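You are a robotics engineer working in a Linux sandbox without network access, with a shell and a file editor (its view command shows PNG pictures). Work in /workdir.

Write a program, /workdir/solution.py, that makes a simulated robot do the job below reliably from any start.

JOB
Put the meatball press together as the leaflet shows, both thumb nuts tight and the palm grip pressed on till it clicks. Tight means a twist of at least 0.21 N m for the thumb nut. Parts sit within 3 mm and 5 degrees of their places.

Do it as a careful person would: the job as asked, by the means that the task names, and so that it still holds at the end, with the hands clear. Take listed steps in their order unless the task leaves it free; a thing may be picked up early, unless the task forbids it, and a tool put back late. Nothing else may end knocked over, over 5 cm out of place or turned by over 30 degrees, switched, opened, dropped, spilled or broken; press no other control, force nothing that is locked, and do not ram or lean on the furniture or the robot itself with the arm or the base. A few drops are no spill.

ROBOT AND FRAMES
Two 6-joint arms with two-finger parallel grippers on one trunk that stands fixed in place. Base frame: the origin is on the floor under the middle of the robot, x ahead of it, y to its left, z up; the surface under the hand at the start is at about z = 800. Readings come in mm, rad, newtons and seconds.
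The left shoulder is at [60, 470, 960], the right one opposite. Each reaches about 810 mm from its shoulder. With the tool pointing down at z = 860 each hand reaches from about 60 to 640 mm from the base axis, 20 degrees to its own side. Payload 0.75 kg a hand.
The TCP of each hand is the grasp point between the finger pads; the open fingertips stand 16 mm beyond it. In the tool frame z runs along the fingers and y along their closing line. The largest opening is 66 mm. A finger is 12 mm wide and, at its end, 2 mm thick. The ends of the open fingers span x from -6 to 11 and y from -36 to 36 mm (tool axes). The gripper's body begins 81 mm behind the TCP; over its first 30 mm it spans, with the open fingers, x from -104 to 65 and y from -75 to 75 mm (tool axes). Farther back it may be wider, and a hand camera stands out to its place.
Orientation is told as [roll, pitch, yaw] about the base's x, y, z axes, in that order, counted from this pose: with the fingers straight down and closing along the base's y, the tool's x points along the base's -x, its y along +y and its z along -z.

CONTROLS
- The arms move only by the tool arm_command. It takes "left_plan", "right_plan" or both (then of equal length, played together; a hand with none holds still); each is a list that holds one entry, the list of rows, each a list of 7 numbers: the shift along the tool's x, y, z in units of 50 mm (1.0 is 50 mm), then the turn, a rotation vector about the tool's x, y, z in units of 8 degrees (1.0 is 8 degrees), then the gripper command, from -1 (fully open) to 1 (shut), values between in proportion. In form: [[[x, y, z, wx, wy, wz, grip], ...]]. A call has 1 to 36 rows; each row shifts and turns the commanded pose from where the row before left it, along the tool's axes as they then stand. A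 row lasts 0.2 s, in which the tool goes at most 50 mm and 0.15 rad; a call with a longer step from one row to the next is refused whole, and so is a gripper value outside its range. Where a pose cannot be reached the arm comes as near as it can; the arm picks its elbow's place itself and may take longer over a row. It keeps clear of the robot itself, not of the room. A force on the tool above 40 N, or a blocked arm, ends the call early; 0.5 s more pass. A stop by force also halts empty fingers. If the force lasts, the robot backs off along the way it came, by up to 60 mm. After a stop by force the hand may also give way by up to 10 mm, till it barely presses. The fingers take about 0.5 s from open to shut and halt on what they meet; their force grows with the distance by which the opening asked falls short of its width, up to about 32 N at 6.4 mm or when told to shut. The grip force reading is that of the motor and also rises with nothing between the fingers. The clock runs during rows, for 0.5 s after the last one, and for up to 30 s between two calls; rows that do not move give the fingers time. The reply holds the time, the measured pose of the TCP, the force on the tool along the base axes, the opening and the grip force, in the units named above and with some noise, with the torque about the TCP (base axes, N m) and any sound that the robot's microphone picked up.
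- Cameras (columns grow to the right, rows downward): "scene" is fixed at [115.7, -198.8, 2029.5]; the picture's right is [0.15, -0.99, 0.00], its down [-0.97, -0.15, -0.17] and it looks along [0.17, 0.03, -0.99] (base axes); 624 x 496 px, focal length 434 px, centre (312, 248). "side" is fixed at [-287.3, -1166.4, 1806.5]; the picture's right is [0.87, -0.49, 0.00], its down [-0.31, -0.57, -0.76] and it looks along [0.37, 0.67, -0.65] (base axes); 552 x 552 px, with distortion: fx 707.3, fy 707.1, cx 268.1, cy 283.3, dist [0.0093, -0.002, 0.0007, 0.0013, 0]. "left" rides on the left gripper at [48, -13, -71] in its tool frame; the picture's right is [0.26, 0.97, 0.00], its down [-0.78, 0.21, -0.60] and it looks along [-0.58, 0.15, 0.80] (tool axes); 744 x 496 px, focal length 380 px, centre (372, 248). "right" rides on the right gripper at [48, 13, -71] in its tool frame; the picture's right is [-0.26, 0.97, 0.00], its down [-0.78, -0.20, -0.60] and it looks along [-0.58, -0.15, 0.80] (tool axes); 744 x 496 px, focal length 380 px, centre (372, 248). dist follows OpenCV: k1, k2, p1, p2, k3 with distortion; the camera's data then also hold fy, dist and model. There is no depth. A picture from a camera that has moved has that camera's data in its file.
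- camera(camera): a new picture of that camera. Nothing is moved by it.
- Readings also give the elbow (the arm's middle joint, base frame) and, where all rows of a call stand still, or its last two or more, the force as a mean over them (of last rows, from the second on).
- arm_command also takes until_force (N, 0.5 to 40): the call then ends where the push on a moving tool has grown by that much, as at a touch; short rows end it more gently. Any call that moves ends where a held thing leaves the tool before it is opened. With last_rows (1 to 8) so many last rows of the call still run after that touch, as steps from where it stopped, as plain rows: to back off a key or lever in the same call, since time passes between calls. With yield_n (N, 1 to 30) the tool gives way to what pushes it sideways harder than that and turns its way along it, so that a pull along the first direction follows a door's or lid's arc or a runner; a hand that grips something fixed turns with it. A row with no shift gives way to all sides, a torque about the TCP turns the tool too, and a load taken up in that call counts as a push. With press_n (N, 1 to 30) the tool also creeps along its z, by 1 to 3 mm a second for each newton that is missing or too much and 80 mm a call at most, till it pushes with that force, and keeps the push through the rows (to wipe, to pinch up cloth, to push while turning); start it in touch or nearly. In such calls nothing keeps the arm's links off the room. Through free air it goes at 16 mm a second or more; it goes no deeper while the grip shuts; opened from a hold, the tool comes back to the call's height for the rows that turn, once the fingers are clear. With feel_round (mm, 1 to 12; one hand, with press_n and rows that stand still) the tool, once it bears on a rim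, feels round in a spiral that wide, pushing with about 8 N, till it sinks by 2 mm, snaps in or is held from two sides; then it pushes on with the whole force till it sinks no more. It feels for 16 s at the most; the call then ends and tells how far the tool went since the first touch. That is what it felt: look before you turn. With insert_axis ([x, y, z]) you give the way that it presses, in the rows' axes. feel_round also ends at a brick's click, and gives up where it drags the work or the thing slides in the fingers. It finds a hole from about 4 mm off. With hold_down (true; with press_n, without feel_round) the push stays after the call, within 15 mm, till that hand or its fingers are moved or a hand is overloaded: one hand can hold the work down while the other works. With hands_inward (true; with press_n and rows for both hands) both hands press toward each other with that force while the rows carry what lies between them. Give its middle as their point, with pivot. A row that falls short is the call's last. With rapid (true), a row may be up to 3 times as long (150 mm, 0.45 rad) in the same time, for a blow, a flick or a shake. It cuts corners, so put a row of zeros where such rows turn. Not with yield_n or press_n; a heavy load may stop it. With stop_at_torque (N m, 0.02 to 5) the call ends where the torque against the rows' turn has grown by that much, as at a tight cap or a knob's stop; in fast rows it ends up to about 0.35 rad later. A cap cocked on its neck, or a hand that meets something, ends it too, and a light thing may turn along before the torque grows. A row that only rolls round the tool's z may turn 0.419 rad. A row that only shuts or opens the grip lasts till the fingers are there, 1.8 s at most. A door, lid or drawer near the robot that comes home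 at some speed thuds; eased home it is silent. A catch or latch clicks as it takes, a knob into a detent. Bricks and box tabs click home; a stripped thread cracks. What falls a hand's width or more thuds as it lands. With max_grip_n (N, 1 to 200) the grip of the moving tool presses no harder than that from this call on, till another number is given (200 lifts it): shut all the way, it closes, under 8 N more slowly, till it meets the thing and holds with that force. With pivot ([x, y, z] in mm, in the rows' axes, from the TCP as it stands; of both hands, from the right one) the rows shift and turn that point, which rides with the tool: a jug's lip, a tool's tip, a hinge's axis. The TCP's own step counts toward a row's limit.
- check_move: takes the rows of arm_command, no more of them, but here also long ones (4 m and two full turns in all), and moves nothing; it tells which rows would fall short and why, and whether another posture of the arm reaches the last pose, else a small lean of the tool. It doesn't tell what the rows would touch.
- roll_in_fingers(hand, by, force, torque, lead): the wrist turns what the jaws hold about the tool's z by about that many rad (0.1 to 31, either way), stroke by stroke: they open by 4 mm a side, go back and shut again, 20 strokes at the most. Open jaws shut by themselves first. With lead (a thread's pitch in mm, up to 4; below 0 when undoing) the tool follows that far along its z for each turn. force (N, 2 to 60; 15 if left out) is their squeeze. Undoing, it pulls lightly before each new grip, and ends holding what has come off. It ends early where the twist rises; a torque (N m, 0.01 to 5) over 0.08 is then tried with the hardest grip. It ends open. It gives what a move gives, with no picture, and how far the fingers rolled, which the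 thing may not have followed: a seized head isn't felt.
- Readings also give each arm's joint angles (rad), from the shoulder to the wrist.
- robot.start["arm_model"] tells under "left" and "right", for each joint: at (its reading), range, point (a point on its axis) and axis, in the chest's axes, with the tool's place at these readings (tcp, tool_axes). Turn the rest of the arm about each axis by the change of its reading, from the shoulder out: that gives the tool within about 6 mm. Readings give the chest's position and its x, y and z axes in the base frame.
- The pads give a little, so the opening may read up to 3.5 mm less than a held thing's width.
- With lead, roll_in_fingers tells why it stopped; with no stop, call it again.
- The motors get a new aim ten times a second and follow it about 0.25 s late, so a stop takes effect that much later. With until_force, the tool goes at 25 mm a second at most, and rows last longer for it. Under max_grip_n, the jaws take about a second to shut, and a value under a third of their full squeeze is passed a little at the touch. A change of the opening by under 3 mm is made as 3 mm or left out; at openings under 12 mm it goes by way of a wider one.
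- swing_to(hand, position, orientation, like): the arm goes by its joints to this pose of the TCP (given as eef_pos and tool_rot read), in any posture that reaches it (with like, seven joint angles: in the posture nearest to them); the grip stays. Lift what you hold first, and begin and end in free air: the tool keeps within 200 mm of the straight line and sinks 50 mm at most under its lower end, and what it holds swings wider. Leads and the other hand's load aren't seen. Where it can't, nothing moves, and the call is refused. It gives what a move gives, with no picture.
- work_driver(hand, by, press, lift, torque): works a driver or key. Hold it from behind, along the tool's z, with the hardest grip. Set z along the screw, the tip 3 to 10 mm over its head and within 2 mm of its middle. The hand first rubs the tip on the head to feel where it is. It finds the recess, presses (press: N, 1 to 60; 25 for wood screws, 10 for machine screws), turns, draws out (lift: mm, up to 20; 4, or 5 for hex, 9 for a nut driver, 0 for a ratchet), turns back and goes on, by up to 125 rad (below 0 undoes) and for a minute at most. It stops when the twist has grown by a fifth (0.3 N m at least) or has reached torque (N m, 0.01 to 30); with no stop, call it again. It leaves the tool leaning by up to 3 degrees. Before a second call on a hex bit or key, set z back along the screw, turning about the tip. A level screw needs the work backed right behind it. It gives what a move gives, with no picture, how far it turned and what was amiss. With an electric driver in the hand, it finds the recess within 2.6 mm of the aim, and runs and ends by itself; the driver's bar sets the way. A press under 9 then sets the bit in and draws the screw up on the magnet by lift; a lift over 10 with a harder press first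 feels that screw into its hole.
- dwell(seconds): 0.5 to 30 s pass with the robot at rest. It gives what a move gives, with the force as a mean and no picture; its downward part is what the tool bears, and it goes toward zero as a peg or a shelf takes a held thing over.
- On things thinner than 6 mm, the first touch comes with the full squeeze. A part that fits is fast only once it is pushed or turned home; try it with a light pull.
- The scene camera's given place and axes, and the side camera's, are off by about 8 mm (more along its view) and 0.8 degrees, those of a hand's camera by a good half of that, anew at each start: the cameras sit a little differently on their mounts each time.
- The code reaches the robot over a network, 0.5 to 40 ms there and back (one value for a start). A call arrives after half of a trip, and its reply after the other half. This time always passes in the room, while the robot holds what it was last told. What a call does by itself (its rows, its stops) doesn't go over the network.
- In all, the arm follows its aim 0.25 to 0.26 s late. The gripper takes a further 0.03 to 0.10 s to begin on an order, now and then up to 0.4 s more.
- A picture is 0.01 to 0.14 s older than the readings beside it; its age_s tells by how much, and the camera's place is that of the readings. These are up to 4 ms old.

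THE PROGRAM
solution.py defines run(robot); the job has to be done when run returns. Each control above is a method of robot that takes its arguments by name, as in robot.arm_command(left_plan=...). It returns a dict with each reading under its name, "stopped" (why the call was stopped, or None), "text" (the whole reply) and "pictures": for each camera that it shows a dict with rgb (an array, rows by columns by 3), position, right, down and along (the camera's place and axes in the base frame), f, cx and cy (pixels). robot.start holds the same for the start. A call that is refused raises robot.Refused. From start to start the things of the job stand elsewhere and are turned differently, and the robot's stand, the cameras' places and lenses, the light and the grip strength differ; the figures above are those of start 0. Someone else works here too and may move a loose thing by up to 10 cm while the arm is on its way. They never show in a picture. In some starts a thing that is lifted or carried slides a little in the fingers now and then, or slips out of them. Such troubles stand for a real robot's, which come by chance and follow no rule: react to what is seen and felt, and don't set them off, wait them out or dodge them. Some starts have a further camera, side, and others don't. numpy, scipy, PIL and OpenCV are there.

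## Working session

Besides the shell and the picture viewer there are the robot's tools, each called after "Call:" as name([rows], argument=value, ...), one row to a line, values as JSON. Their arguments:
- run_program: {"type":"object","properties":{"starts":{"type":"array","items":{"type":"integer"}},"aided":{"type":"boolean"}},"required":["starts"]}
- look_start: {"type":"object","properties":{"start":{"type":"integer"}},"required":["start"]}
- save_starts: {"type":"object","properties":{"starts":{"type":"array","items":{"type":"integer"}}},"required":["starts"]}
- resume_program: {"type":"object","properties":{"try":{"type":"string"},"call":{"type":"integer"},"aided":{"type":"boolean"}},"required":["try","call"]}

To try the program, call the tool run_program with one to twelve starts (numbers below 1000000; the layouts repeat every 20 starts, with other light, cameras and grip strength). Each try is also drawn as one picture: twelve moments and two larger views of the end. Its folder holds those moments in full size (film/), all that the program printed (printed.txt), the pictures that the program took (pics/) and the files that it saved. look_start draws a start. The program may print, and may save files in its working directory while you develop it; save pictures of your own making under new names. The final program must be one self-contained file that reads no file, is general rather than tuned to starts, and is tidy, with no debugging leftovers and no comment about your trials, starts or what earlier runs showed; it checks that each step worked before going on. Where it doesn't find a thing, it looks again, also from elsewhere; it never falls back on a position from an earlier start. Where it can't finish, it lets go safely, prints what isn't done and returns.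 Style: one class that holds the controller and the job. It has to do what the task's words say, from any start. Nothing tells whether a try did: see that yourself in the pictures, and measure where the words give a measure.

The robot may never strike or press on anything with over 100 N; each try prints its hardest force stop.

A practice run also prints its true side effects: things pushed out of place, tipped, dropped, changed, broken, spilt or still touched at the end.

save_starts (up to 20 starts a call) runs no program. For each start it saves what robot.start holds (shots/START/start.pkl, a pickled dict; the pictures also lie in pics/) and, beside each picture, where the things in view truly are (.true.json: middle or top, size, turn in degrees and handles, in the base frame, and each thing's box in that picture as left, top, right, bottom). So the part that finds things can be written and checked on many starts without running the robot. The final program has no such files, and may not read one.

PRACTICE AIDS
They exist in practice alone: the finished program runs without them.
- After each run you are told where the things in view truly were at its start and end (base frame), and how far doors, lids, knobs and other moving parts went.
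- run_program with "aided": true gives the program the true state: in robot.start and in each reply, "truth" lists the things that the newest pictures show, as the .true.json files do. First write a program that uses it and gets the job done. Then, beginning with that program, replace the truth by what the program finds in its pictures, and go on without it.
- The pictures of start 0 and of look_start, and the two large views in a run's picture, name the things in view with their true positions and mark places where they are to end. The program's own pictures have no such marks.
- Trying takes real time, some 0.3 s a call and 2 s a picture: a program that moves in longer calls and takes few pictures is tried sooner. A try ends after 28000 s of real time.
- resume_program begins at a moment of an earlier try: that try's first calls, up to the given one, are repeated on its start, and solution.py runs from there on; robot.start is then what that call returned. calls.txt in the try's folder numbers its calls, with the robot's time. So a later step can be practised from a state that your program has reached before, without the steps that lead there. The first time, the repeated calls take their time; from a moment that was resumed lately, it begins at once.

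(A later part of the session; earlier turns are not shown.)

```bash
cd /workdir/dev; cat src/00_head.py src/05_geom.py src/07_shapes.py
```

```text
"""Assembles the meatball press with two soft arms, guided by the hands' cameras.

Lengths are in mm, angles in rad. A pose is a pair (position, axes) in the robot's base frame.
"""
from functools import partial
from itertools import product
from types import SimpleNamespace as Record

import cv2
import numpy as np
from scipy.spatial.transform import Rotation

# ---------------------------------------------------------------- the robot

HANDS = ('left', 'right')
OTHER = {'left': 'right', 'right': 'left'}
SIDE = {'left': 1, 'right': -1}
SHOULDER = {hand: np.array([60., 470. * SIDE[hand], 960.]) for hand in HANDS}
READING_SIGN = {'left': np.array([-1., 1, 1, -1, 1, -1]), 'right': np.ones(6)}
JOINT_AXIS = (2, 1, 1, 2, 1, 2)
JOINT_LOW = np.array([-2.0, -1.5, 0.46, -2.9, 0.28, -2.92])
JOINT_HIGH = np.array([2.0, 1.15, 2.75, 2.9, 2.05, 2.92])
LINK = np.array([[0, 0, 0], [59.55, 0, 300], [0, 0, 200], [0, 0, 100], [0, 0, 104.74], [0, 0, 95]])
LINK_MASS = np.array([0, .793, .322, .415, .115, .594])
LINK_CENTRE = np.array([[0, 0, 0], [21, 0, 226], [0, 0, 106], [0, 7, 51], [-10, 0, 47], [-24, 0, 4]])
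SAG = np.array([0, 1.5, 2.5, 12, 10, 10]) * 1e-3  # rad for each N m of the arm's own weight
GIVE = np.array([23, 3.8, 4.4, 100, 27, 96]) * 1e-3  # rad for each N m of a load
FRICTION = np.array([1.5, 9.5, 6.5, 1.5, 3, 2]) * 1e-3  # how far a joint's aim has to lead it
CREEP_TIME = 12.  # s in which a resting joint makes up most of that lead
FULL_OPENING = 66.
DOWN = np.diag([-1., 1, -1])
UP = np.array([0., 0, 1])

# How an arm and its camera differ from their readings: the unknowns and their spreads. PLAY changes with the posture.
OFFSET, FLEX, PLAY, STAND, LEAN, MOUNT = slice(0, 6), slice(6, 12), slice(12, 18), slice(18, 21), slice(21, 24), slice(24, 30)
ARM_SPREAD = np.r_[.01, .02, .02, .03, .03, .05, 1e-6, .002, .002, .008, .008, .004, .001, .001, .001, .002, .002, .002,
                   [5] * 3, [.006] * 3, [5.5] * 3, [.007] * 3]

# A finger's sections: tool z, then from and to along tool x, then its two faces beyond the half opening.
FINGER = np.array([[16, -1.5, 8.3, 0, 2], [0, -6.5, 13, 1.3, 9.5], [-20, -14, 19, 3, 18],
                   [-45, -24, 28, 5, 26], [-56, -22, 24, 6, 26], [-75, -18, 20, 7, 26]])
PAD = np.array([3.3, 0, 6])
# The corners of its outline in the hand's own camera, likewise.
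FINGER_RIDGE = np.array([[15.7, 17.5, -20], [8.2, 2.1, 16], [8.3, 0, 16], [-1.6, 0, 16], [-14.2, 3.5, -20]])

# ---------------------------------------------------------------- geometry

def turn(vector):
    """The rotation matrix of a rotation vector."""
    return Rotation.from_rotvec(vector).as_matrix()


def turn_vector(axes):
    """The rotation vector of a rotation matrix."""
    return Rotation.from_matrix(axes).as_rotvec()


def spin(axis, angle):
    """Rotation matrices about a coordinate axis."""
    angle = np.asarray(angle, float)
    i, j = (axis + 1) % 3, (axis + 2) % 3
    out = np.zeros(angle.shape + (3, 3))
    out[..., axis, axis] = 1
    out[..., i, i] = out[..., j, j] = np.cos(angle)
    out[..., j, i] = np.sin(angle)
    out[..., i, j] = -out[..., j, i]
    return out


def apply(axes, vector):
    """Rotates vectors, each by its own matrix."""
    return (axes @ np.asarray(vector, float)[..., None])[..., 0]


def wrap(angle, period=2 * np.pi):
    return (angle + period / 2) % period - period / 2


def onto(pose, local):
    """A pose given in the axes of another pose, in the axes that this one is given in."""
    return pose[0] + apply(pose[1], local[0]), pose[1] @ local[1]


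def inverse(pose):
    back = np.swapaxes(pose[1], -1, -2)
    return -apply(back, pose[0]), back


def raised(pose, height):
    return pose[0] + UP * height, pose[1]


def backed(pose, distance):
    """A tool's pose drawn back along its fingers."""
    return pose[0] - distance * pose[1][..., 2], pose[1]


def bearing_of(vector):
    return np.arctan2(vector[..., 1], vector[..., 0])


def lean_of(axes):
    """How many degrees the z axis is off the vertical."""
    return np.degrees(np.arccos(np.clip(axes[..., 2, 2], -1, 1)))


def twisted(pose, twist):
    """A pose shifted and turned about its own origin."""
    return pose[0] + twist[..., :3], turn(twist[..., 3:]) @ pose[1]


def carry(lever):
    """The matrix that gives, from the twist at one point, the twist at a point that much farther on."""
    matrix = np.eye(6)
    matrix[:3, 3:] = np.cross(lever, np.eye(3))
    return matrix


def attitude(heading, tilt, roll=0.):
    """Tool axes that point along heading, tilted up from straight down; with no roll the camera hangs below."""
    return spin(2, heading) @ spin(1, -np.asarray(tilt, float)) @ DOWN @ spin(2, roll)


def links(angles):
    """Origins (the last is the TCP) and axes of an arm's links, counted from its shoulder."""
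    origins, frames, axes = [np.zeros(angles.shape[:-1] + (3,))], [], np.eye(3)
    for i in range(6):
        axes = axes @ spin(JOINT_AXIS[i], angles[..., i])
        frames.append(axes)
        origins.append(origins[-1] + axes @ LINK[i])
    return np.stack(origins, -2), np.stack(frames, -3)


def joint_angles(position, axes):
    """The angles that bring the tool to a pose counted from the shoulder; NaN where it is out of reach."""
    wrist = position - axes[..., 2] * (LINK[4, 2] + LINK[5, 2])
    upper, fore, bend = np.hypot(LINK[1, 0], LINK[1, 2]), LINK[2, 2] + LINK[3, 2], np.arctan2(LINK[1, 0], LINK[1, 2])
    out, span = np.hypot(wrist[..., 0], wrist[..., 1]), np.linalg.norm(wrist, axis=-1)
    with np.errstate(invalid='ignore'):
        shoulder = np.arctan2(out, wrist[..., 2]) - np.arccos((upper**2 + span**2 - fore**2) / (2 * upper * span)) - bend
        elbow = np.arccos((span**2 - upper**2 - fore**2) / (2 * upper * fore)) + bend
    waist = np.arctan2(wrist[..., 1], wrist[..., 0])
    rest = np.swapaxes(spin(2, waist) @ spin(1, shoulder + elbow), -1, -2) @ axes
    return np.stack([waist, shoulder, elbow, np.arctan2(rest[..., 1, 2], rest[..., 0, 2]),
                     np.arccos(np.clip(rest[..., 2, 2], -1, 1)), np.arctan2(rest[..., 2, 1], -rest[..., 2, 0])], -1)


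def weight_torques(angles, load=0.):
    """Joint torques (N m) from the arm's own weight, and from a load (kg) at the TCP."""
    origins, frames = links(angles)
    pivots = origins[..., :6, :]
    axes = np.stack([frames[..., i, :, JOINT_AXIS[i]] for i in range(6)], -2)
    moments = (pivots + apply(frames, LINK_CENTRE)) * LINK_MASS[:, None]
    own = np.flip(np.cumsum(np.flip(moments, -2), -2), -2) - pivots * np.cumsum(LINK_MASS[::-1])[::-1, None]
    carried = (origins[..., 6:, :] - pivots) * load
    return [(np.cross(moment, UP) * axes).sum(-1) * -9.81e-3 for moment in (own, carried)]


def resampled(way, shares, marks):
    """The points at these shares of a way whose corners lie at these marks."""
    return np.stack([np.interp(shares * marks[-1], marks, column) for column in np.transpose(way)], 1)


def eased(count):
    """Fractions of a way, one a row, that start and end gently."""
    t = np.arange(1, count + 1) / count
    return .5 * t + .5 * t * t * (3 - 2 * t)



# ---------------------------------------------------------------- the things

# What sets an edge off from its surroundings in a picture.
PLAIN, GREY, BLUE, RED, BRASS, WHITE, BLACK = range(7)


def block(x, y, z, look=PLAIN, edges='', hides=True):
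    """A box between these limits. Its edges that count: t top, b bottom; in capitals also within the thing's outline."""
    low, high = np.array([x, y, z], float).T
    return Record(form='block', centre=(low + high) / 2, half=(high - low) / 2, look=look, edges=edges, hides=hides)


def drum(diameter, z, look=PLAIN, edges='', y=0., x=0., hides=True):
    """An upright cylinder; s among its edges stands for its sides."""
    return Record(form='drum', centre=np.array([x, y, (z[0] + z[1]) / 2]), look=look, edges=edges, hides=hides,
                  half=np.array([diameter, diameter, z[1] - z[0]]) / 2)


def bore(diameter, z, look=PLAIN, y=0., edges='T'):
    """The rim of a hole in a face that looks up (T) or down (B)."""
    return Record(form='bore', centre=np.array([0., y, z]), half=np.array([diameter, diameter, 0]) / 2, look=look,
                  edges=edges, hides=False)


def border(piece, step=4.):
    """Points round a piece at mid height, the normals of its side there, their spacing and the quarter that they are in."""
    if piece.form == 'block':
        sides = []
        for quarter, normal in enumerate(np.array([[1., 0, 0], [0, 1, 0], [-1, 0, 0], [0, -1, 0]])):
            along = np.cross(UP, normal) * piece.half
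            count = int(min(2 * np.abs(along).max() / step, 400 / step))
            points = normal * piece.half + along * np.linspace(-1, 1, 2 * count + 1)[1::2, None]
            sides.append((points, np.tile(normal, (count, 1)), np.full(count, 2 * np.abs(along).max() / count), np.full(count, quarter)))
        points, normals, spacing, quarters = map(np.concatenate, zip(*sides))
        return piece.centre + points, normals, spacing, quarters
    count = 4 * int(4 + 1.2 * piece.half[0] / step)
    normals = spin(2, (np.arange(count) + .5) * 2 * np.pi / count)[..., 0]
    return (piece.centre + normals * piece.half[0], -normals if piece.form == 'bore' else normals,
            np.full(count, 2 * np.pi * piece.half[0] / count), np.arange(count) * 4 // count)


def edge_table(shape):
    """Points on all edges of a shape that count; those of a drum's sides lie on its axis, with its radius given."""
    rows = []
    for number, piece in enumerate(shape):
        for letter in piece.edges:
            face = {'t': 1, 'b': -1, 's': 0}[letter.lower()]
            if face:
                points, normals, spacing, groups = border(piece)
                points = points + UP * face * piece.half[2]
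            else:
                count = int(2 + piece.half[2] / 1.5)
                points = piece.centre + UP * piece.half[2] * np.tile(np.linspace(-1, 1, 2 * count + 1)[1::2], 2)[:, None]
                normals, spacing, groups = 0 * points, 2 * piece.half[2] / count, np.repeat([0, 1], count)
            columns = spacing, groups + 4 * (face + 1) + 12 * number, face, piece.look, letter.isupper(), piece.form == 'bore', piece.half[0]
            rows.append((points, normals, *(np.broadcast_to(column, len(points)) for column in columns)))
    names = 'points', 'normals', 'spacing', 'group', 'face', 'look', 'inner', 'hole', 'radius'
    return Record(**dict(zip(names, map(np.concatenate, zip(*rows)))))


def kind(name, shape, mass=0., width=0., grip_at=0., tilt=45., tip_floor=3., headings=None, offset=0., lies=(), reversible=False):
    """A sort of thing: how it looks, how it is taken (width and height of the grip, best tilt, lowest place of the fingertips)
    and how far its axis leans in each way that it can lie after a fall. These angles are in degrees."""
    height = max(piece.centre[2] + piece.half[2] for piece in shape)
    return Record(name=name, shape=shape, edges=edge_table(shape), mass=mass, width=width, grip_at=grip_at, tilt=tilt, tip_floor=tip_floor,
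                  headings=headings, offset=offset, lies=lies, reversible=reversible, round=shape[0].form == 'drum', height=height,
                  middle=UP * height / 2, radius=max(piece.half[1] for piece in shape))


POST_Y, POST_TOP, POST_SHOULDER, BASE_TOP, ROD_TOP = 62., 187., 168.5, 20., 214.5
TABLE_Z, BOARD_FLOOR = 800., 9.
POSTS = (POST_Y, -POST_Y)
APPROACH, ATTEMPTS = 50., 8
DEPTHS = 1, .65, .4, .15, -.1
BOARD_REGION = np.array([420, 0, TABLE_Z]), (220, 220)  # the middle of the table in front of the robot, and how far round it

BOARD = kind('draining board', [block((-105, 105), (-390, 390), (0, 11.2), BLUE, 'tb', hides=False)])
BASE = kind('base', [block((-54.8, 54.8), (-84.9, 84.9), (4, 19.2), RED, 'tb'), drum(64, (19.2, 26.5))]
            + [drum(8, (19.2, 183), PLAIN, 'S', y) for y in POSTS] + [drum(6, (183, POST_TOP), PLAIN, 'T', y) for y in POSTS])
CUP = kind('catch cup', [drum(54.5, (.6, 34.5), GREY, 'sb'), drum(54.5, (34.5, 36), WHITE, 'T'), bore(50, 36, WHITE)],
           .04, 54, 25, 40, lies=(90, 180))
SHORT_SPACER = kind('short spacer', [drum(20, (0, 52), BLACK, 'tsb')], .02, 20, 38, 58, lies=(90,), reversible=True)
CRADLE = kind('cradle plate', [block((-29, 29), (-80, 80), (0, 7.7), WHITE, 'T'), drum(54, (7.7, 15))] + [bore(9.6, 7.7, WHITE, y) for y in POSTS],
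              .19, 54, 12, 40, 8.5, headings=range(-15, 16, 5), lies=(180,))
DIE = kind('brass die', [drum(45.5, (.8, 13.8), BRASS, 'tsb'), drum(42.5, (0, 15)), drum(38.8, (15, 26), BRASS, 'Ts'),
                         drum(36.3, (26, 27), BRASS, 'T'), bore(28, 27)], .2, 38.8, 22.5, 40, 17.5, lies=(90, 180))
RING = kind('seal ring', [drum(51.3, (0, 5.2), RED, 'tsb', hides=False), bore(40, 5.2, RED)], .005, 5.6, 3.5, 20, 1.2, offset=22.8)
BARREL = kind('barrel', [drum(47.4, (0, 57), GREY, 'sb'), drum(47.2, (57, 58), WHITE, 'T'), bore(40, 58, WHITE), bore(40, 0, WHITE, edges='B')],
              .15, 47, 42, 45, lies=(90,), reversible=True)
PLUNGER = kind('plunger', [drum(39.5, (.3, 13.2), WHITE, 'Tsb'), drum(10.2, (13.2, 107.3), WHITE, 'ts')], .03, 10.2, 92, 55, lies=(99,))
LONG_SPACER = kind('long spacer', [drum(20, (.3, 78), GREY, 'sb'), drum(20, (78, 79), WHITE, 'T'), bore(11, 79, WHITE),
                                   bore(11, .3, WHITE, edges='B')], .03, 20, 62, 55, lies=(90,), reversible=True)
BRIDGE = kind('bridge bar', [block((-15, 15), (-80, 80), (0, 10), RED, 'tb'), bore(12.2, 10)] + [bore(9.8, 10, PLAIN, y) for y in POSTS],
              .13, 30, 6.5, 30, headings=(90,))
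NUT = kind('thumb nut', [drum(17.3, (0, 6), BRASS, 'sb'), drum(29.8, (6, 14.3), BRASS, 'Tsb'), drum(27.6, (14.3, 15), BRASS, 'T'), bore(8.4, 15),
                         bore(8.4, 0, edges='B')],
           .06, 29.5, 10.5, 35, 3.5, lies=(45, 90, 180))
PALM_GRIP = kind('palm grip', [drum(23, (0, 17.5), BLACK, 'sb'), drum(35.5, (17.5, 26.5), BLACK, 'tsb'), drum(24, (26.5, 31.5), BLACK, 't')],
                 .03, 35.5, 21.5, 35, lies=(78, 180))


def seat(sort, z, *gates, y=0., sinks=0.):
    """Where on the base a part is let go, how far it sinks then, and what guides it there, each with the height where that begins."""
    return Record(kind=sort, y=y, z=z, sinks=sinks, gates=gates, drop=gates[0][1] - z, part=None)


def leaflet_seats():
    """The seats of the parts, step by step."""
    posts = (BASE, POST_TOP), (BASE, POST_SHOULDER)
    return [[seat(CUP, BASE_TOP, (BASE, 26.5))], [seat(SHORT_SPACER, BASE_TOP, *posts, y=y) for y in POSTS], [seat(CRADLE, 72, *posts)],
            [seat(DIE, 80, (CRADLE, 87))], [seat(RING, 106.5, (DIE, 107), sinks=11.5)], [seat(BARREL, 100, (DIE, 107))],
            [seat(PLUNGER, 107, (BARREL, 158))], [seat(LONG_SPACER, 80, *posts, y=y) for y in POSTS],
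            [seat(BRIDGE, 159, (PLUNGER, ROD_TOP), *posts)], [seat(NUT, 176, posts[0], y=y) for y in POSTS],
            [seat(PALM_GRIP, 202.5, (PLUNGER, ROD_TOP), sinks=2)]]


NUT_HOME, THREAD_PITCH = 169., 1.25
NUT_TWIST = .29  # N m, safely above the 0.21 that counts as tight

# What a loose part may rest on, in the board's axes: the table and the board's floor, rim and ribs.
GROUND = ([block((-150, 900), (-900, 900), (-50, 0)), block((-105, 105), (-390, 390), (-50, BOARD_FLOOR))]
          + [block((x - 2, x + 2), (-390, 390), (0, 11.5)) for x in (-103, 103)]
          + [block((-105, 105), (y - 2, y + 2), (0, 11.5)) for y in (-388, 388)]
          + [block((-33, 95), (y - 2, y + 2), (0, 17)) for y in (165, 245)]
          + [block((24, 76), (y - 2, y + 2), (0, 17)) for y in (-221, -249)])
# What else the arms keep clear of: the board's pegs, the wares behind it and the leaflet.
SURROUNDINGS = (GROUND + [drum(9, (0, 25), x=-72, y=y) for y in (135, 190, 245, 300)]
                + [block((142, 900), (-900, -130), (0, 33)), block((150, 900), (260, 900), (0, 65)),
                   block((200, 900), (-900, 900), (0, 100)), block((-88, 120), (-845, -408), (0, 4))])
LEAFLET = block((0, 150), (-845, -412), (0, 318))
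LEAFLET_FOOT, LEAFLET_LEAN = np.array([-86., 0, 0]), .555
UNSEEN_PARTS = block((-135, 165), (-440, 440), (0, 125))
ROBOT_STAND = [block((-300, 180), (-700, 700), (700, 835))] + [drum(150, (800, 1000), x=60, y=y) for y in (-470, 470)]

# The first views of each hand: target (x, y towards its own side), distance, slope (degrees), swing, roll, opening.
SURVEY = ((-30, 10, 330, 55, 0, 0, 66), (-20, 60, 270, 45, .5, .6, 40), (-60, 180, 300, 80, .5, .6, 66), (-100, 260, 270, 60, 0, -.6, 66),
          (-80, 340, 270, 50, -.5, -.6, 66), (-40, 360, 270, 60, -.5, -.6, 66), (-20, 360, 270, 60, -.5, .6, 66))


def hand_balls(hand, opening):
    """Balls (x, y, z, radius in the tool frame) that cover a gripper and its wrist."""
    balls = []
    for z in (15, 12.5, 10, 7, 3.5, -.5, -5.5, -11.5, -19, -28, -38, -48, -58, -68):
        x0, x1, y0, y1 = (np.interp(-z, -FINGER[:, 0], column) for column in FINGER.T[1:])
        radius = (y1 - y0) / 2
        for x in np.linspace(x0 + .9 * radius, x1 - .9 * radius, 4):
            balls += [(x, side * (opening / 2 + y0 + radius), z, 1.1 * radius) for side in (-1, 1)]
    y = -13 * SIDE[hand]
    balls += [(x, along, -86.5, 15) for x in (-6, 12) for along in np.linspace(-64, 64, 11)]
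    balls += [(54.5, y, -82, 16), (32, y / 2, -86, 9), (-9, 0, -108, 33), (-9, 0, -135, 35), (-8, 0, -165, 38), (-50, 0, -122, 17)]
    balls += [(x, along, z, 19) for x, z in ((-96, -108), (-76, -118)) for along in (-9, 9)]
    return np.array(balls)


def solids(sort):
    return [piece for piece in sort.shape if piece.form != 'bore']


def flipped(sort):
    """A part's pose upside down in the same room, in its own axes."""
    return 2 * sort.middle, spin(1, np.pi)


def thing_balls(sort):
    """Balls that cover a part, in its own axes."""
    balls = []
    for piece in solids(sort):
        radius = max(piece.half.min(), 4.)
        spread = np.maximum(piece.half - radius, 0)
        grid = np.meshgrid(*(np.linspace(-s, s, int(1 + np.ceil(s / max(radius, 7)) * 2)) for s in spread))
        points = np.stack(grid, -1).reshape(-1, 3)
        if piece.form == 'drum' and spread[0]:
            points[:, :2] /= np.maximum(np.hypot(*points.T[:2]) / spread[0], 1)[:, None]
        balls += [(*point, 1.25 * radius) for point in points + piece.centre]
    return np.array(balls)


def distance_to(piece, points):
    """How far points, given in a shape's axes, are outside one of its pieces."""
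    out = np.abs(points - piece.centre.astype(points.dtype))
    if piece.form == 'drum':
        out = np.stack([np.hypot(out[..., 0], out[..., 1]), out[..., 2]], -1)
    out -= piece.half[3 - out.shape[-1]:].astype(points.dtype)
    return np.sqrt((np.maximum(out, 0)**2).sum(-1)) + np.minimum(out.max(-1), 0)


def first_hit(pieces, eye, points, grow):
    """The share of the way from eye to each point at which the pieces, grown by that much, are met; inf if never."""
    rays = points - eye
    rays[np.abs(rays) < 1e-9] = 1e-9
    first = np.full(len(points), np.inf)
    for piece in pieces:
        start, half = eye - piece.centre, piece.half + grow
        enter, leave = (-np.sign(rays) * half - start) / rays, (np.sign(rays) * half - start) / rays
        if piece.form == 'drum':
            length, towards = (rays[:, :2]**2).sum(1), -rays[:, :2] @ start[:2]
            root = np.sqrt(np.maximum(towards**2 - length * (start[:2] @ start[:2] - half[0]**2), 0))
            enter[:, 0], leave[:, 0] = (towards - root) / length, (towards + root) / length
        enter, leave = enter.max(1), leave.min(1)
        first = np.minimum(first, np.where((enter < leave) & (leave > 0), enter, np.inf))
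    return first


def ground_heights(things):
    """The height, at each mm round the board's middle, of what a part may rest on: the ground and these (pose, pieces) pairs."""
    heights = np.zeros((1201, 1801), np.float32)
    for (position, axes), pieces in [((np.zeros(3), np.eye(3)), GROUND[1:])] + things:
        for piece in pieces:
            corners = piece.centre + piece.half * [[1, 1, 1], [1, -1, 1], [-1, -1, 1], [-1, 1, 1]]
            rim = position + (border(piece)[0] + UP * piece.half[2] if piece.form == 'drum' else corners) @ axes.T
            face = cv2.fillConvexPoly(np.zeros_like(heights), np.rint(rim[:, 1::-1] + [900, 600]).astype(np.int32), rim[:, 2].mean())
            np.maximum(heights, face, out=heights)
    return heights


def resting_poses(sort, places, axes, ground):
    """How a part that is turned like this comes to rest with its middle over each of these places, in the board's axes."""
    rims = [(border(piece, 3. + sort.radius / 40)[0] - piece.centre) * [share, 1, 1] + piece.centre + UP * end * piece.half[2]
            for piece in solids(sort) for share in (1, .4) for end in (-1, 1)]
    feet = (np.vstack(rims) - sort.middle) @ axes.T
    feet = feet[feet[:, 2] < feet[:, 2].min() + 6.2]
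    below = ground[tuple((feet[:, i, None] + places[:, i] + ground.shape[i] / 2).astype(int) for i in (0, 1))]
    leans = np.zeros((1, 3))
    if np.ptp(below, axis=0).any() and sort.height < 2 * sort.radius and abs(axes[2, 2]) > .9:
        steepest = np.minimum(7 / sort.shape[0].half[1::-1], .48)
        leans = np.kron(np.linspace(-1, 1, 17)[:, None], np.eye(3)[:2] * steepest[:, None]) @ axes.T
    leanings = turn(leans)
    heights = np.stack([(below - (feet @ rise).astype(np.float32)[:, None]).max(0) for rise in leanings[:, 2]], 1)
    best = np.argmin(heights + np.abs(leans).sum(1) * 3, 1)
    return np.c_[places, heights[np.arange(len(places)), best]] - leanings[best] @ axes @ sort.middle, leanings[best] @ axes
```

```bash
cd /workdir/dev; cat src/08_pictures.py src/10_class.py src/20_motion.py
```

```text
# ---------------------------------------------------------------- pictures

FIT_FLOOR = np.diag([.1] * 3 + [.0005] * 3)**2  # how far a thing may seem off in any one picture
VIEW_DOUBT = np.diag([1.] * 3 + [.003] * 3)**2  # likewise in a picture from afar


def prepare(picture):
    """A view: a picture with its camera, the gradients of its colours and a map for each look."""
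    rgb = cv2.GaussianBlur(np.asarray(picture['rgb'], np.float32), (0, 0), .7)
    red, green, blue = cv2.split(rgb)
    total = red + green + blue + 30
    blueness = np.clip((blue - red) / total / .25, 0, 1)
    maps = np.stack([total / 765, -blueness, blueness, np.clip((red - green) / total / .3, -.3, 1),
                     np.clip((green - blue) / total / .25, -.6, 1), np.minimum(red, green) / 130, -np.log(rgb.max(2) + 15) / .9])
    across, down = (cv2.Scharr(rgb, -1, *order) / 32 for order in ((1, 0), (0, 1)))
    tensor = np.dstack([(across**2).sum(2), 2 * (across * down).sum(2), (down**2).sum(2), total / 3 + 15])
    axes = Rotation.from_matrix(np.c_[picture['right'], picture['down'], picture['along']]).as_matrix()
    return Record(maps=maps, tensor=tensor, eye=(np.array(picture['position'], float), axes), focal=picture['f'],
                  middle=np.array([picture['cx'], picture['cy']]) - .5, hand=None, balls=np.zeros((0, 4)),
                  free=np.pad(np.ones(np.subtract(total.shape, 6), bool), 3))


def project(view, points, eye=None):
    position, axes = eye or view.eye
    local = (points - position) @ axes
    return local[..., :2] / np.maximum(local[..., 2:], 1) * view.focal + view.middle


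def in_view(view, point, radius):
    """Whether any of a ball can lie in a view."""
    local = (point - view.eye[0]) @ view.eye[1]
    return (np.abs(local[:2]) - view.middle / view.focal * local[2] < 1.4 * radius).all()


def nearest_pixels(view, pixels):
    """Rows and columns, kept within the picture."""
    height, width = view.free.shape
    return np.clip(pixels[..., 1] + .5, 0, height - 1).astype(np.int32), np.clip(pixels[..., 0] + .5, 0, width - 1).astype(np.int32)


def chosen(table, which):
    return Record(**{name: column[which] for name, column in vars(table).items()})


def outline(sort, view, pose):
    """The edges of a thing that face a view, in its own axes: points, tangents, outward directions, looks."""
    table, eye = sort.edges, (view.eye[0] - pose[0]) @ pose[1]
    points, outward, tangents = table.points.copy(), table.normals.copy(), np.cross(UP, table.normals)
    sight, side = eye - points, table.face == 0
    facing = sight[:, 2] * table.face > 0
    shows = facing | ((sight * outward).sum(1) > 0) & ~table.hole
    outward[~facing] = UP * table.face[~facing, None]
    away = np.hypot(*sight[side].T[:2])
    bearing = np.arctan2(*sight[side].T[1::-1]) + (table.group[side] % 2 * 2 - 1) * np.arccos(table.radius[side] / np.maximum(away, table.radius[side]))
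    outward[side], tangents[side], shows[side] = spin(2, bearing)[..., 0], UP, away > 1.3 * table.radius[side]
    points[side] += outward[side] * table.radius[side, None]
    hiding = [piece for piece in sort.shape if piece.hides]
    within = np.isfinite(first_hit(solids(sort), eye, points + outward * .6, -.1)) & ~table.hole
    shows &= (table.inner | ~within) & (first_hit(hiding, eye, points.copy(), -.3) > 1)
    look = np.where(within & (table.look != WHITE), PLAIN, table.look)
    return chosen(Record(points=points, tangents=tangents, outward=outward, look=look, group=table.group, spacing=table.spacing), shows)


def finger_outline(view, pose):
    """The edges of the fingers that their own camera sees, in the tool frame."""
    rows = []
    for side in (-1, 1):
        corners = (FINGER_RIDGE + [0, view.opening / 2, 0]) * [1, side, 1]
        for group, (first, count) in enumerate(((0, 14), (2, 8), (3, 14))):
            start, end = corners[first], corners[first + 1]
            outward = ([1., 0, 0], [0, -side, 1.], [-1., -side, 0])[group]
            rows += [(start + share * (end - start), (end - start) / np.linalg.norm(end - start), outward, BLACK, 2 * group + (side > 0), 1.5)
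                     for share in np.linspace(.12, .88, count)]
    return Record(**dict(zip(('points', 'tangents', 'outward', 'look', 'group', 'spacing'), map(np.array, zip(*rows)))))


def edges_in(view, model, pose, blockers=()):
    """A model's edges as they lie in a view, and how they move across themselves (pixels) when the model is twisted."""
    points = pose[0] + model.points @ pose[1].T
    pixels, local = project(view, points), (points - view.eye[0]) @ view.eye[1]
    along = project(view, points + model.tangents @ pose[1].T * .1) - pixels
    length = np.linalg.norm(along, axis=1) + 1e-9
    normals = along[:, ::-1] * [-1, 1] / length[:, None]
    normals *= np.copysign(1, ((project(view, points + model.outward @ pose[1].T * .1) - pixels) * normals).sum(1))[:, None]
    depth = np.maximum(local[:, 2:], 1)
    pull = np.c_[normals, -(normals * local[:, :2] / depth).sum(1)] * view.focal / depth @ view.eye[1].T
    shows = (depth[:, 0] > 20) & view.free[nearest_pixels(view, pixels)]
    for pieces, (position, axes) in blockers:
        if shows.any():
            shows[shows] = first_hit(pieces, (view.eye[0] - position) @ axes, (points[shows] - position) @ axes, .8) > 1
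    rays, towards = points - view.eye[0], view.balls[:, :3] - view.eye[0]
    share = np.clip(rays @ towards.T / (rays**2).sum(1, keepdims=True), 0, 1)
    shows &= (np.linalg.norm(share[..., None] * rays[:, None] - towards, axis=2) > view.balls[:, 3] + 1).all(1)
    return chosen(Record(points=points, pixels=pixels, normals=normals, slopes=np.c_[pull, np.cross(points - pose[0], pull)], look=model.look,
                         group=model.group, weight=np.minimum(model.spacing * length * 10 / 3, 1), scale=view.focal / depth[:, 0]), shows)


def profiles(view, edges, reach):
    """Across each edge point, every half pixel up to reach: how well an edge of the picture there suits, and its exact offset."""
    offsets = np.arange(-2 * reach - 4, 2 * reach + 5) / 2
    spots = (edges.pixels[:, None] + offsets[:, None] * edges.normals[:, None]).astype(np.float32)
    xx, xy, yy, level = np.moveaxis(cv2.remap(view.tensor, spots, None, cv2.INTER_CUBIC, borderMode=cv2.BORDER_REPLICATE), 2, 0)
    x, y = edges.normals.T[..., None]
    across = np.maximum(x * x * xx + x * y * xy + y * y * yy, 1e-6)
    slope = np.sqrt(across)
    before, here, after = slope[:, 3:-5], slope[:, 4:-4], slope[:, 5:-3]
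    clean = np.clip(1 - 3 * np.abs(xx + yy - across) / across, 0, 1)[:, 4:-4]
    strength = np.clip((here - 1.5) / level[:, 4:-4] * 12, 0, 1) * clean * (here >= before) * (here > after)
    looks = np.zeros(slope.shape, np.float32)
    for look in np.unique(edges.look):
        looks[edges.look == look] = cv2.remap(view.maps[look], spots[edges.look == look], None, cv2.INTER_LINEAR, borderMode=cv2.BORDER_REPLICATE)
    suits = np.where(edges.look[:, None] <= GREY, .6, .3 + .7 * np.clip((looks[:, :-8] - looks[:, 8:]) * 2.5, 0, 1))
    exact = offsets[4:-4] + .25 * np.clip((before - after) / np.minimum(before - 2 * here + after, -1e-6), -1, 1)
    return strength * suits * view.free[nearest_pixels(view, spots[:, 4:-4])], exact


def best_twist(edges, suits, twist, prior, doubt, rng):
    """Searches at random, ever more narrowly, for the further twist that lays the most edges on the picture's."""
    step, reach = np.zeros(6), suits.shape[1] // 4
    rows, stiffness = np.arange(len(suits)), np.linalg.inv(prior)
    for count in (3000, 800, 500, 400):
        tries = step + rng.standard_normal((count, 6)) @ np.linalg.cholesky(doubt).T
        tries[0] = step
        blur = max(1.6, .5 * np.sqrt(((edges.slopes @ doubt) * edges.slopes).sum(1).mean()))
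        smooth = np.minimum(cv2.GaussianBlur(suits.astype(np.float32), (0, 1), blur, borderType=cv2.BORDER_CONSTANT) * blur * 2.5, 1)
        columns = np.clip(2 * (tries @ edges.slopes.T + reach) + .5, 0, 4 * reach).astype(np.int32)
        scores = smooth[rows, columns] @ edges.weight * 40 / (edges.weight.sum() + 15) - .5 * (((twist + tries) @ stiffness) * (twist + tries)).sum(1)
        best = tries[np.argsort(-scores)[:25]]
        step, doubt = best[:6].mean(0), np.cov(best.T) + .01 * doubt
    return step, doubt


def fitted_twist(edges, suits, exact, twist, prior):
    """The further twist that fits the edges best, each stretch of them allowed a small bias; its covariance; each point's support."""
    groups = np.unique(edges.group)[None] == edges.group[:, None]
    design = np.c_[edges.slopes, (np.c_[groups, np.ones(len(groups))]) * np.hypot(.25, .1 * edges.scale)[:, None]]
    stiffness = np.eye(design.shape[1])
    stiffness[:6, :6] = np.linalg.inv(prior)
    rows, solution = np.arange(len(design)), np.zeros(design.shape[1])
    for width in np.array([2, 1.4, 1, .8])[:, None, None] * np.hypot(.9, .15 * edges.scale)[:, None]:
        liking = suits / (1 + ((exact - (design @ solution)[:, None]) / width)**2)**2
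        best = liking.argmax(1)
        support = liking[rows, best] * edges.weight
        normal = (design.T * support * 4) @ design + stiffness
        solution = np.linalg.solve(normal, (design.T * support * 4) @ exact[rows, best] - stiffness[:, :6] @ twist)
    return solution[:6], np.linalg.inv(normal)[:6, :6], support


def align(views, model, pose, prior, blockers, rng):
    """Fits a model (a function that gives its edges for a view and a pose) to views, from a pose that is known up to prior."""
    twist, doubt, fits, blurs = np.zeros(6), prior, 0, []
    for attempt in range(8):
        moved = twisted(pose, twist)
        seen = [(view, edges_in(view, model(view, moved), moved, blockers)) for view in views]
        seen = [(view, edges) for view, edges in seen if edges.weight.sum() > 4]
        if not seen:
            return Record(quality=0., count=0., support=0., surprise=0., blur=0.)
        for number, (_, edges) in enumerate(seen):
            edges.group = edges.group + 1000 * number
        edges = Record(**{name: np.concatenate([getattr(edges, name) for _, edges in seen]) for name in vars(seen[0][1])})
        blurs.append(np.sqrt(np.percentile(((edges.slopes @ doubt) * edges.slopes).sum(1), 85)))
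        searching = blurs[-1] > 1.3 and attempt < 3 and not fits
        reach = int(min(3 * blurs[-1] + 3, 100)) if searching else 5
        suits, exact = map(np.concatenate, zip(*(profiles(view, part, reach) for view, part in seen)))
        if searching:
            step, doubt = best_twist(edges, suits, twist, prior, doubt, rng)
            doubt = doubt + np.outer(step, step) * .04
        else:
            step, doubt, support = fitted_twist(edges, suits, exact, twist, prior)
            fits += 1
        twist = twist + step
        if fits and (np.abs(edges.slopes @ step).max() < .6 or fits > 3):
            break
    return Record(twist=twist, spread=doubt, support=support.sum(), count=edges.weight.sum(), quality=support.sum() / edges.weight.sum(),
                  surprise=twist @ np.linalg.solve(prior, twist), blur=blurs[0], edges=edges, shares=support / edges.weight)


def best_alignment(views, model, pose, prior, blockers, rng):
    """The best of several fits where the pose is so little known that one may go astray."""
    fits = [align(views, model, pose, prior, blockers, rng)]
    while fits[-1].blur > 3 and len(fits) < min(1 + fits[0].blur / 3, 6):
        fits.append(align(views, model, pose, prior, blockers, rng))
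    return max(fits, key=lambda fit: fit.support / (fit.count + 15) - fit.surprise / 400)


def contrast(view, sort, poses, gap):
    """For poses that lie close together: the summed contrast of the right look across a thing's edges, and how many of them show."""
    centre = poses[0].mean(0), poses[1][len(poses[1]) // 2]
    model = outline(sort, view, centre)
    model = chosen(model, np.flatnonzero(model.look != PLAIN))
    model = chosen(model, slice(None, None, 1 + len(model.look) // 40))
    at_centre, tangents, outward = (project(view, centre[0] + (model.points + way) @ centre[1].T) for way in (0, model.tangents, model.outward))
    normals = (tangents - at_centre)[:, ::-1] * [-1, 1]
    reach = max(1.5, gap * view.focal / np.linalg.norm(centre[0] - view.eye[0]))
    normals *= (np.copysign(reach, ((outward - at_centre) * normals).sum(1)) / (np.linalg.norm(normals, axis=1) + 1e-9))[:, None]
    position, axes = onto(inverse(view.eye), poses)
    x, y, z = (np.c_[axes[:, i], position[:, i]].astype(np.float32) @ np.c_[model.points, np.ones(len(normals))].T.astype(np.float32) for i in range(3))
    height, width = view.free.shape
    pixels = [(value * view.focal / np.maximum(z, 1) + middle + .5).astype(np.int32) for value, middle in zip((x, y), view.middle.tolist())]
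    outside, edge, inside = (np.clip(pixels[0] + shift[0], 0, width - 1) + width * np.clip(pixels[1] + shift[1], 0, height - 1)
                             for shift in np.rint([normals.T, 0 * normals.T, -normals.T]).astype(np.int32))
    weights = np.bincount(model.group)[model.group]**-.6 * np.where(model.look == GREY, .3, 1)
    shows = view.free.take(edge) * (weights / (weights.sum() + 1e-6)).astype(np.float32)
    step = view.maps.take(inside + model.look * view.free.size) - view.maps.take(outside + model.look * view.free.size)
    return (np.clip(step * 2, -.2, 1) * shows).sum(1), shows.sum(1)


def rectangle_in(view, sort, middle, reach):
    """The pose of a coloured slab, within reach (x, y) of middle, that suits a view from above best, and how well."""
    piece, step = sort.shape[0], 3.
    grid, stencil = ((np.moveaxis(np.mgrid[-x:x + 1, -y:y + 1, :1], 0, -1) * step)[:, :, 0]
                     for x, y in ((piece.half[:2] + more + 20) // step for more in (reach, .35 * piece.half[1::-1])))
    spots = project(view, middle + grid + UP * (piece.centre + piece.half))
    top = cv2.remap(view.maps[piece.look], spots.astype(np.float32), None, cv2.INTER_LINEAR)
    found = []
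    for yaw in np.arange(-.35, .351, .005):
        outside = (np.abs(stencil @ spin(2, yaw))[..., :2] - piece.half[:2]).max(-1)
        weights = np.clip(-outside / step, -1, 1) * np.where(np.abs(outside) < 18, 1, .1 * (outside < 0))
        scores = cv2.filter2D(top, -1, weights, borderType=cv2.BORDER_CONSTANT) / weights[weights > 0].sum()
        found.append(((middle + grid.reshape(-1, 3)[scores.argmax()], spin(2, yaw)), scores.max()))
    return max(found, key=lambda entry: entry[1])


class PressAssembler:
    """The controller for both arms and the job that they do."""

    class Trouble(Exception):
        """A step that did not work."""

    def __init__(self, robot):
        self.robot = robot
        self.mishaps = self.Trouble, robot.Refused, np.linalg.LinAlgError
        self.reply = robot.start
        self.rng = np.random.default_rng(0)
        self.spread = np.zeros((0, 0))
        self.arm = {hand: Record(errors=np.zeros(len(ARM_SPREAD)), slot=self.new_unknowns(ARM_SPREAD), goal=self.joints(hand),
                                 last_seen=self.joints(hand), slack=np.zeros(6), friction=FRICTION.copy(), opening=FULL_OPENING,
                                 held=None, push=0., free=True, eye=self.nominal_eye(hand)) for hand in HANDS}
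        self.steps = leaflet_seats()
        self.parts, self.misses, self.tried = [], [], []
        self.unseen, self.tight = [UNSEEN_PARTS], False
        self.last_known = np.zeros(3)
        self.board = self.base = None

    # ------------------------------------------------------------ readings and kinematics

    def joints(self, hand):
        """The joint angles as read, refined by the finer reading of the tool's pose."""
        angles = np.delete(self.reply[hand + '_joint angles'], 2) * READING_SIGN[hand]
        origins, frames = links(angles)
        axes = frames[range(6), :, JOINT_AXIS]
        slope = np.cross(axes, origins[6] - origins[:6]).T
        miss = self.reply[hand + '_eef_pos'] - SHOULDER[hand] - origins[6]
        return angles + np.linalg.solve(slope.T @ slope + np.eye(6) * 250**2, slope.T @ miss)

    def note(self, reply):
        """Takes in new readings. An arm that stands free creeps towards its aim, so its next move counts from them."""
        left = np.exp((self.reply['time'] - reply['time']) / CREEP_TIME)
        self.reply = reply
        for hand, arm in self.arm.items():
            if arm.free:
                arm.goal, arm.slack = self.joints(hand), arm.slack * left

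    def rest(self):
        self.note(self.robot.dwell(seconds=.5))

    def nominal_eye(self, hand):
        """The given pose of a hand's camera in its tool frame."""
        picture = self.reply['pictures'][hand]
        origins, frames = links(self.joints(hand))
        axes = Rotation.from_matrix(np.c_[picture['right'], picture['down'], picture['along']]).as_matrix()
        return (picture['position'] - SHOULDER[hand] - origins[6]) @ frames[5], frames[5].T @ axes

    def tool_pose(self, hand, angles=None, errors=None):
        """Where the tool truly is at these readings."""
        angles = self.joints(hand) if angles is None else angles
        errors = self.arm[hand].errors if errors is None else errors
        origins, frames = links(angles + errors[..., OFFSET] + errors[..., PLAY] + errors[..., FLEX] * weight_torques(angles)[0])
        return onto((SHOULDER[hand] + errors[..., STAND], turn(errors[..., LEAN])), (origins[..., 6, :], frames[..., 5, :, :]))

    def eye_pose(self, hand, angles=None, errors=None):
        """Where a hand's camera truly is at these readings."""
        errors = self.arm[hand].errors if errors is None else errors
        return onto(self.tool_pose(hand, angles, errors), twisted(self.arm[hand].eye, errors[..., MOUNT]))

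    def readings_for(self, hand, position, axes):
        """The readings at which the tool truly has this pose; NaN beyond the joints' ranges."""
        errors = self.arm[hand].errors
        lean = turn(errors[LEAN])
        angles = joint_angles((position - SHOULDER[hand] - errors[STAND]) @ lean, lean.T @ axes) - errors[OFFSET] - errors[PLAY]
        angles = angles - errors[FLEX] * weight_torques(angles)[0]
        return np.where(((angles > JOINT_LOW) & (angles < JOINT_HIGH)).all(-1, keepdims=True), angles, np.nan)

    def reach(self, hand, pose):
        """The readings for a pose that the arm has to get to."""
        angles = self.readings_for(hand, *pose)
        if np.isnan(angles).any():
            raise self.Trouble(f'a place is out of the {hand} arm\'s reach')
        return angles

    def width(self, hand):
        return self.reply[hand + '_grip_width']

    # ------------------------------------------------------------ moving

    def aims(self, hand, path, pushes):
        """The poses to command, from the present one on, so that the joints go through path despite sag, friction and pushing down."""
        arm = self.arm[hand]
        path, push = np.vstack([arm.goal, path]), np.r_[arm.push, pushes]
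        slack = [arm.slack]
        for step in np.diff(path, axis=0):
            slack.append(np.clip(slack[-1] + step / 6e-4, -1, 1))
        own, carried = weight_torques(path, (arm.held.kind.mass if arm.held else 0.) - push[:, None, None] / 9.81)
        origins, frames = links(path + arm.friction * slack - SAG * own - GIVE * carried)
        return origins[:, 6], frames[:, 5], slack

    def follow(self, hand, path, openings=None, touching=False, push=0.):
        """Plays one row for each set of joint angles. Unless touching, a stop is trouble and the next move counts from the readings."""
        arm = self.arm[hand]
        path = np.array(path, float)
        openings = [arm.opening] * len(path) if openings is None else openings
        pushes = np.linspace(arm.push, push, len(path) + 1)[1:]
        positions, axes, slack = self.aims(hand, path, pushes)
        back = np.swapaxes(axes[:-1], 1, 2)
        shifts, turns = apply(back, np.diff(positions, axis=0)), turn_vector(back @ axes[1:])
        if np.linalg.norm(shifts, axis=1).max() > 49 or np.linalg.norm(turns, axis=1).max() > .147:
            halves = resampled(np.vstack([arm.goal, path]), np.linspace(0, 1, 2 * len(path) + 1)[1:], np.arange(len(path) + 1))
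            return self.follow(hand, halves, np.repeat(openings, 2), touching, push)
        rows = np.c_[shifts / 50, turns / np.radians(8), np.clip(1 - 2 * np.array(openings) / FULL_OPENING, -1, 1)]
        arm.free = False
        for first in range(0, len(rows), 36):
            last = min(first + 36, len(rows))
            self.note(self.robot.arm_command(**{hand + '_plan': [rows[first:last].tolist()]}))
            arm.goal, arm.slack, arm.opening, arm.push = path[last - 1], slack[last], openings[last - 1], pushes[last - 1]
            if self.reply['stopped']:
                arm.goal, arm.slack, arm.push = self.joints(hand), np.zeros(6), 0.
                if not touching:
                    raise self.Trouble(f'the {hand} arm was stopped: {self.reply["stopped"]}')
                return False
        if not touching:
            arm.goal, arm.free = self.joints(hand), True
        return True

    def sweep(self, way, speed=30., rate=.085):
        """Rows along a way through joint space, given by its corners, with about this speed (mm) and rate (rad) a row."""
        way = resampled(way, np.linspace(0, 1, 8 * len(way) - 7), np.arange(len(way)))
        origins, frames = links(way)
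        shifts = np.linalg.norm(np.diff(origins[:, 6], axis=0), axis=1)
        twists = np.linalg.norm(turn_vector(np.swapaxes(frames[:-1, 5], 1, 2) @ frames[1:, 5]), axis=1)
        rows = np.r_[0, np.cumsum(np.max([shifts / speed, twists / rate, np.abs(np.diff(way, axis=0)).max(1) / .15], 0) + 1e-9)]
        return resampled(way, eased(int(1 + rows[-1])), rows)

    def line(self, hand, start, end, speed=10., rate=.05):
        """Rows that take the tool straight from one pose to another."""
        twist = turn_vector(end[1] @ start[1].T)
        t = eased(int(1 + max(np.linalg.norm(end[0] - start[0]) / speed, np.linalg.norm(twist) / rate)))[:, None]
        return self.reach(hand, (start[0] + t * (end[0] - start[0]), turn(t * twist) @ start[1]))

    def slide(self, hand, pose, speed=10., touching=False):
        """Moves the tool straight to a pose."""
        path = self.line(hand, self.tool_pose(hand, self.arm[hand].goal), pose, speed)
        return self.follow(hand, np.vstack([path, path[-1]]), touching=touching)

    def miss(self, hand, pose, points=((0, 0, 0),)):
        """How far these points (tool frame) are at most from where a pose would have them: level, and in height."""
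        position, axes = self.tool_pose(hand)
        miss = position - pose[0] + np.array(points, float) @ (axes - pose[1]).T
        return np.array([np.hypot(*miss.T[:2]).max(), np.abs(miss[:, 2]).max()])

    def settle(self, hand, pose, points=((0, 0, 0),), across=.5, along=1.5):
        """Corrects the tool's pose until these points (tool frame) are in place, level and in height; lets up where it is blocked."""
        arm, target, in_vain = self.arm[hand], self.reach(hand, pose), np.zeros(6)
        self.rest()
        for _ in range(8):
            if (self.miss(hand, pose, points) < [across, along]).all():
                break
            before, slack = self.joints(hand), arm.slack
            self.follow(hand, np.vstack([self.sweep([arm.goal, target], 10.), target]))
            in_vain += target - arm.goal
            if np.linalg.norm(links(target + in_vain)[0][6] - links(target)[0][6]) > 16:
                self.follow(hand, self.sweep([arm.goal, arm.goal - in_vain], 10.))
                break
            reversed_ = (slack * arm.slack < -.8) & (np.abs(target - before) > 2e-3) & np.isin(range(6), (1, 2))
            arm.friction = np.clip(arm.friction + .15 * (target - arm.goal) * arm.slack * reversed_, .6 * FRICTION, 1.5 * FRICTION)

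    def grip(self, hand, opening, rows=2):
        """Sets the fingers' opening with the arm at rest."""
        return self.follow(hand, [self.arm[hand].goal] * rows, [opening] * rows, touching=True)
```

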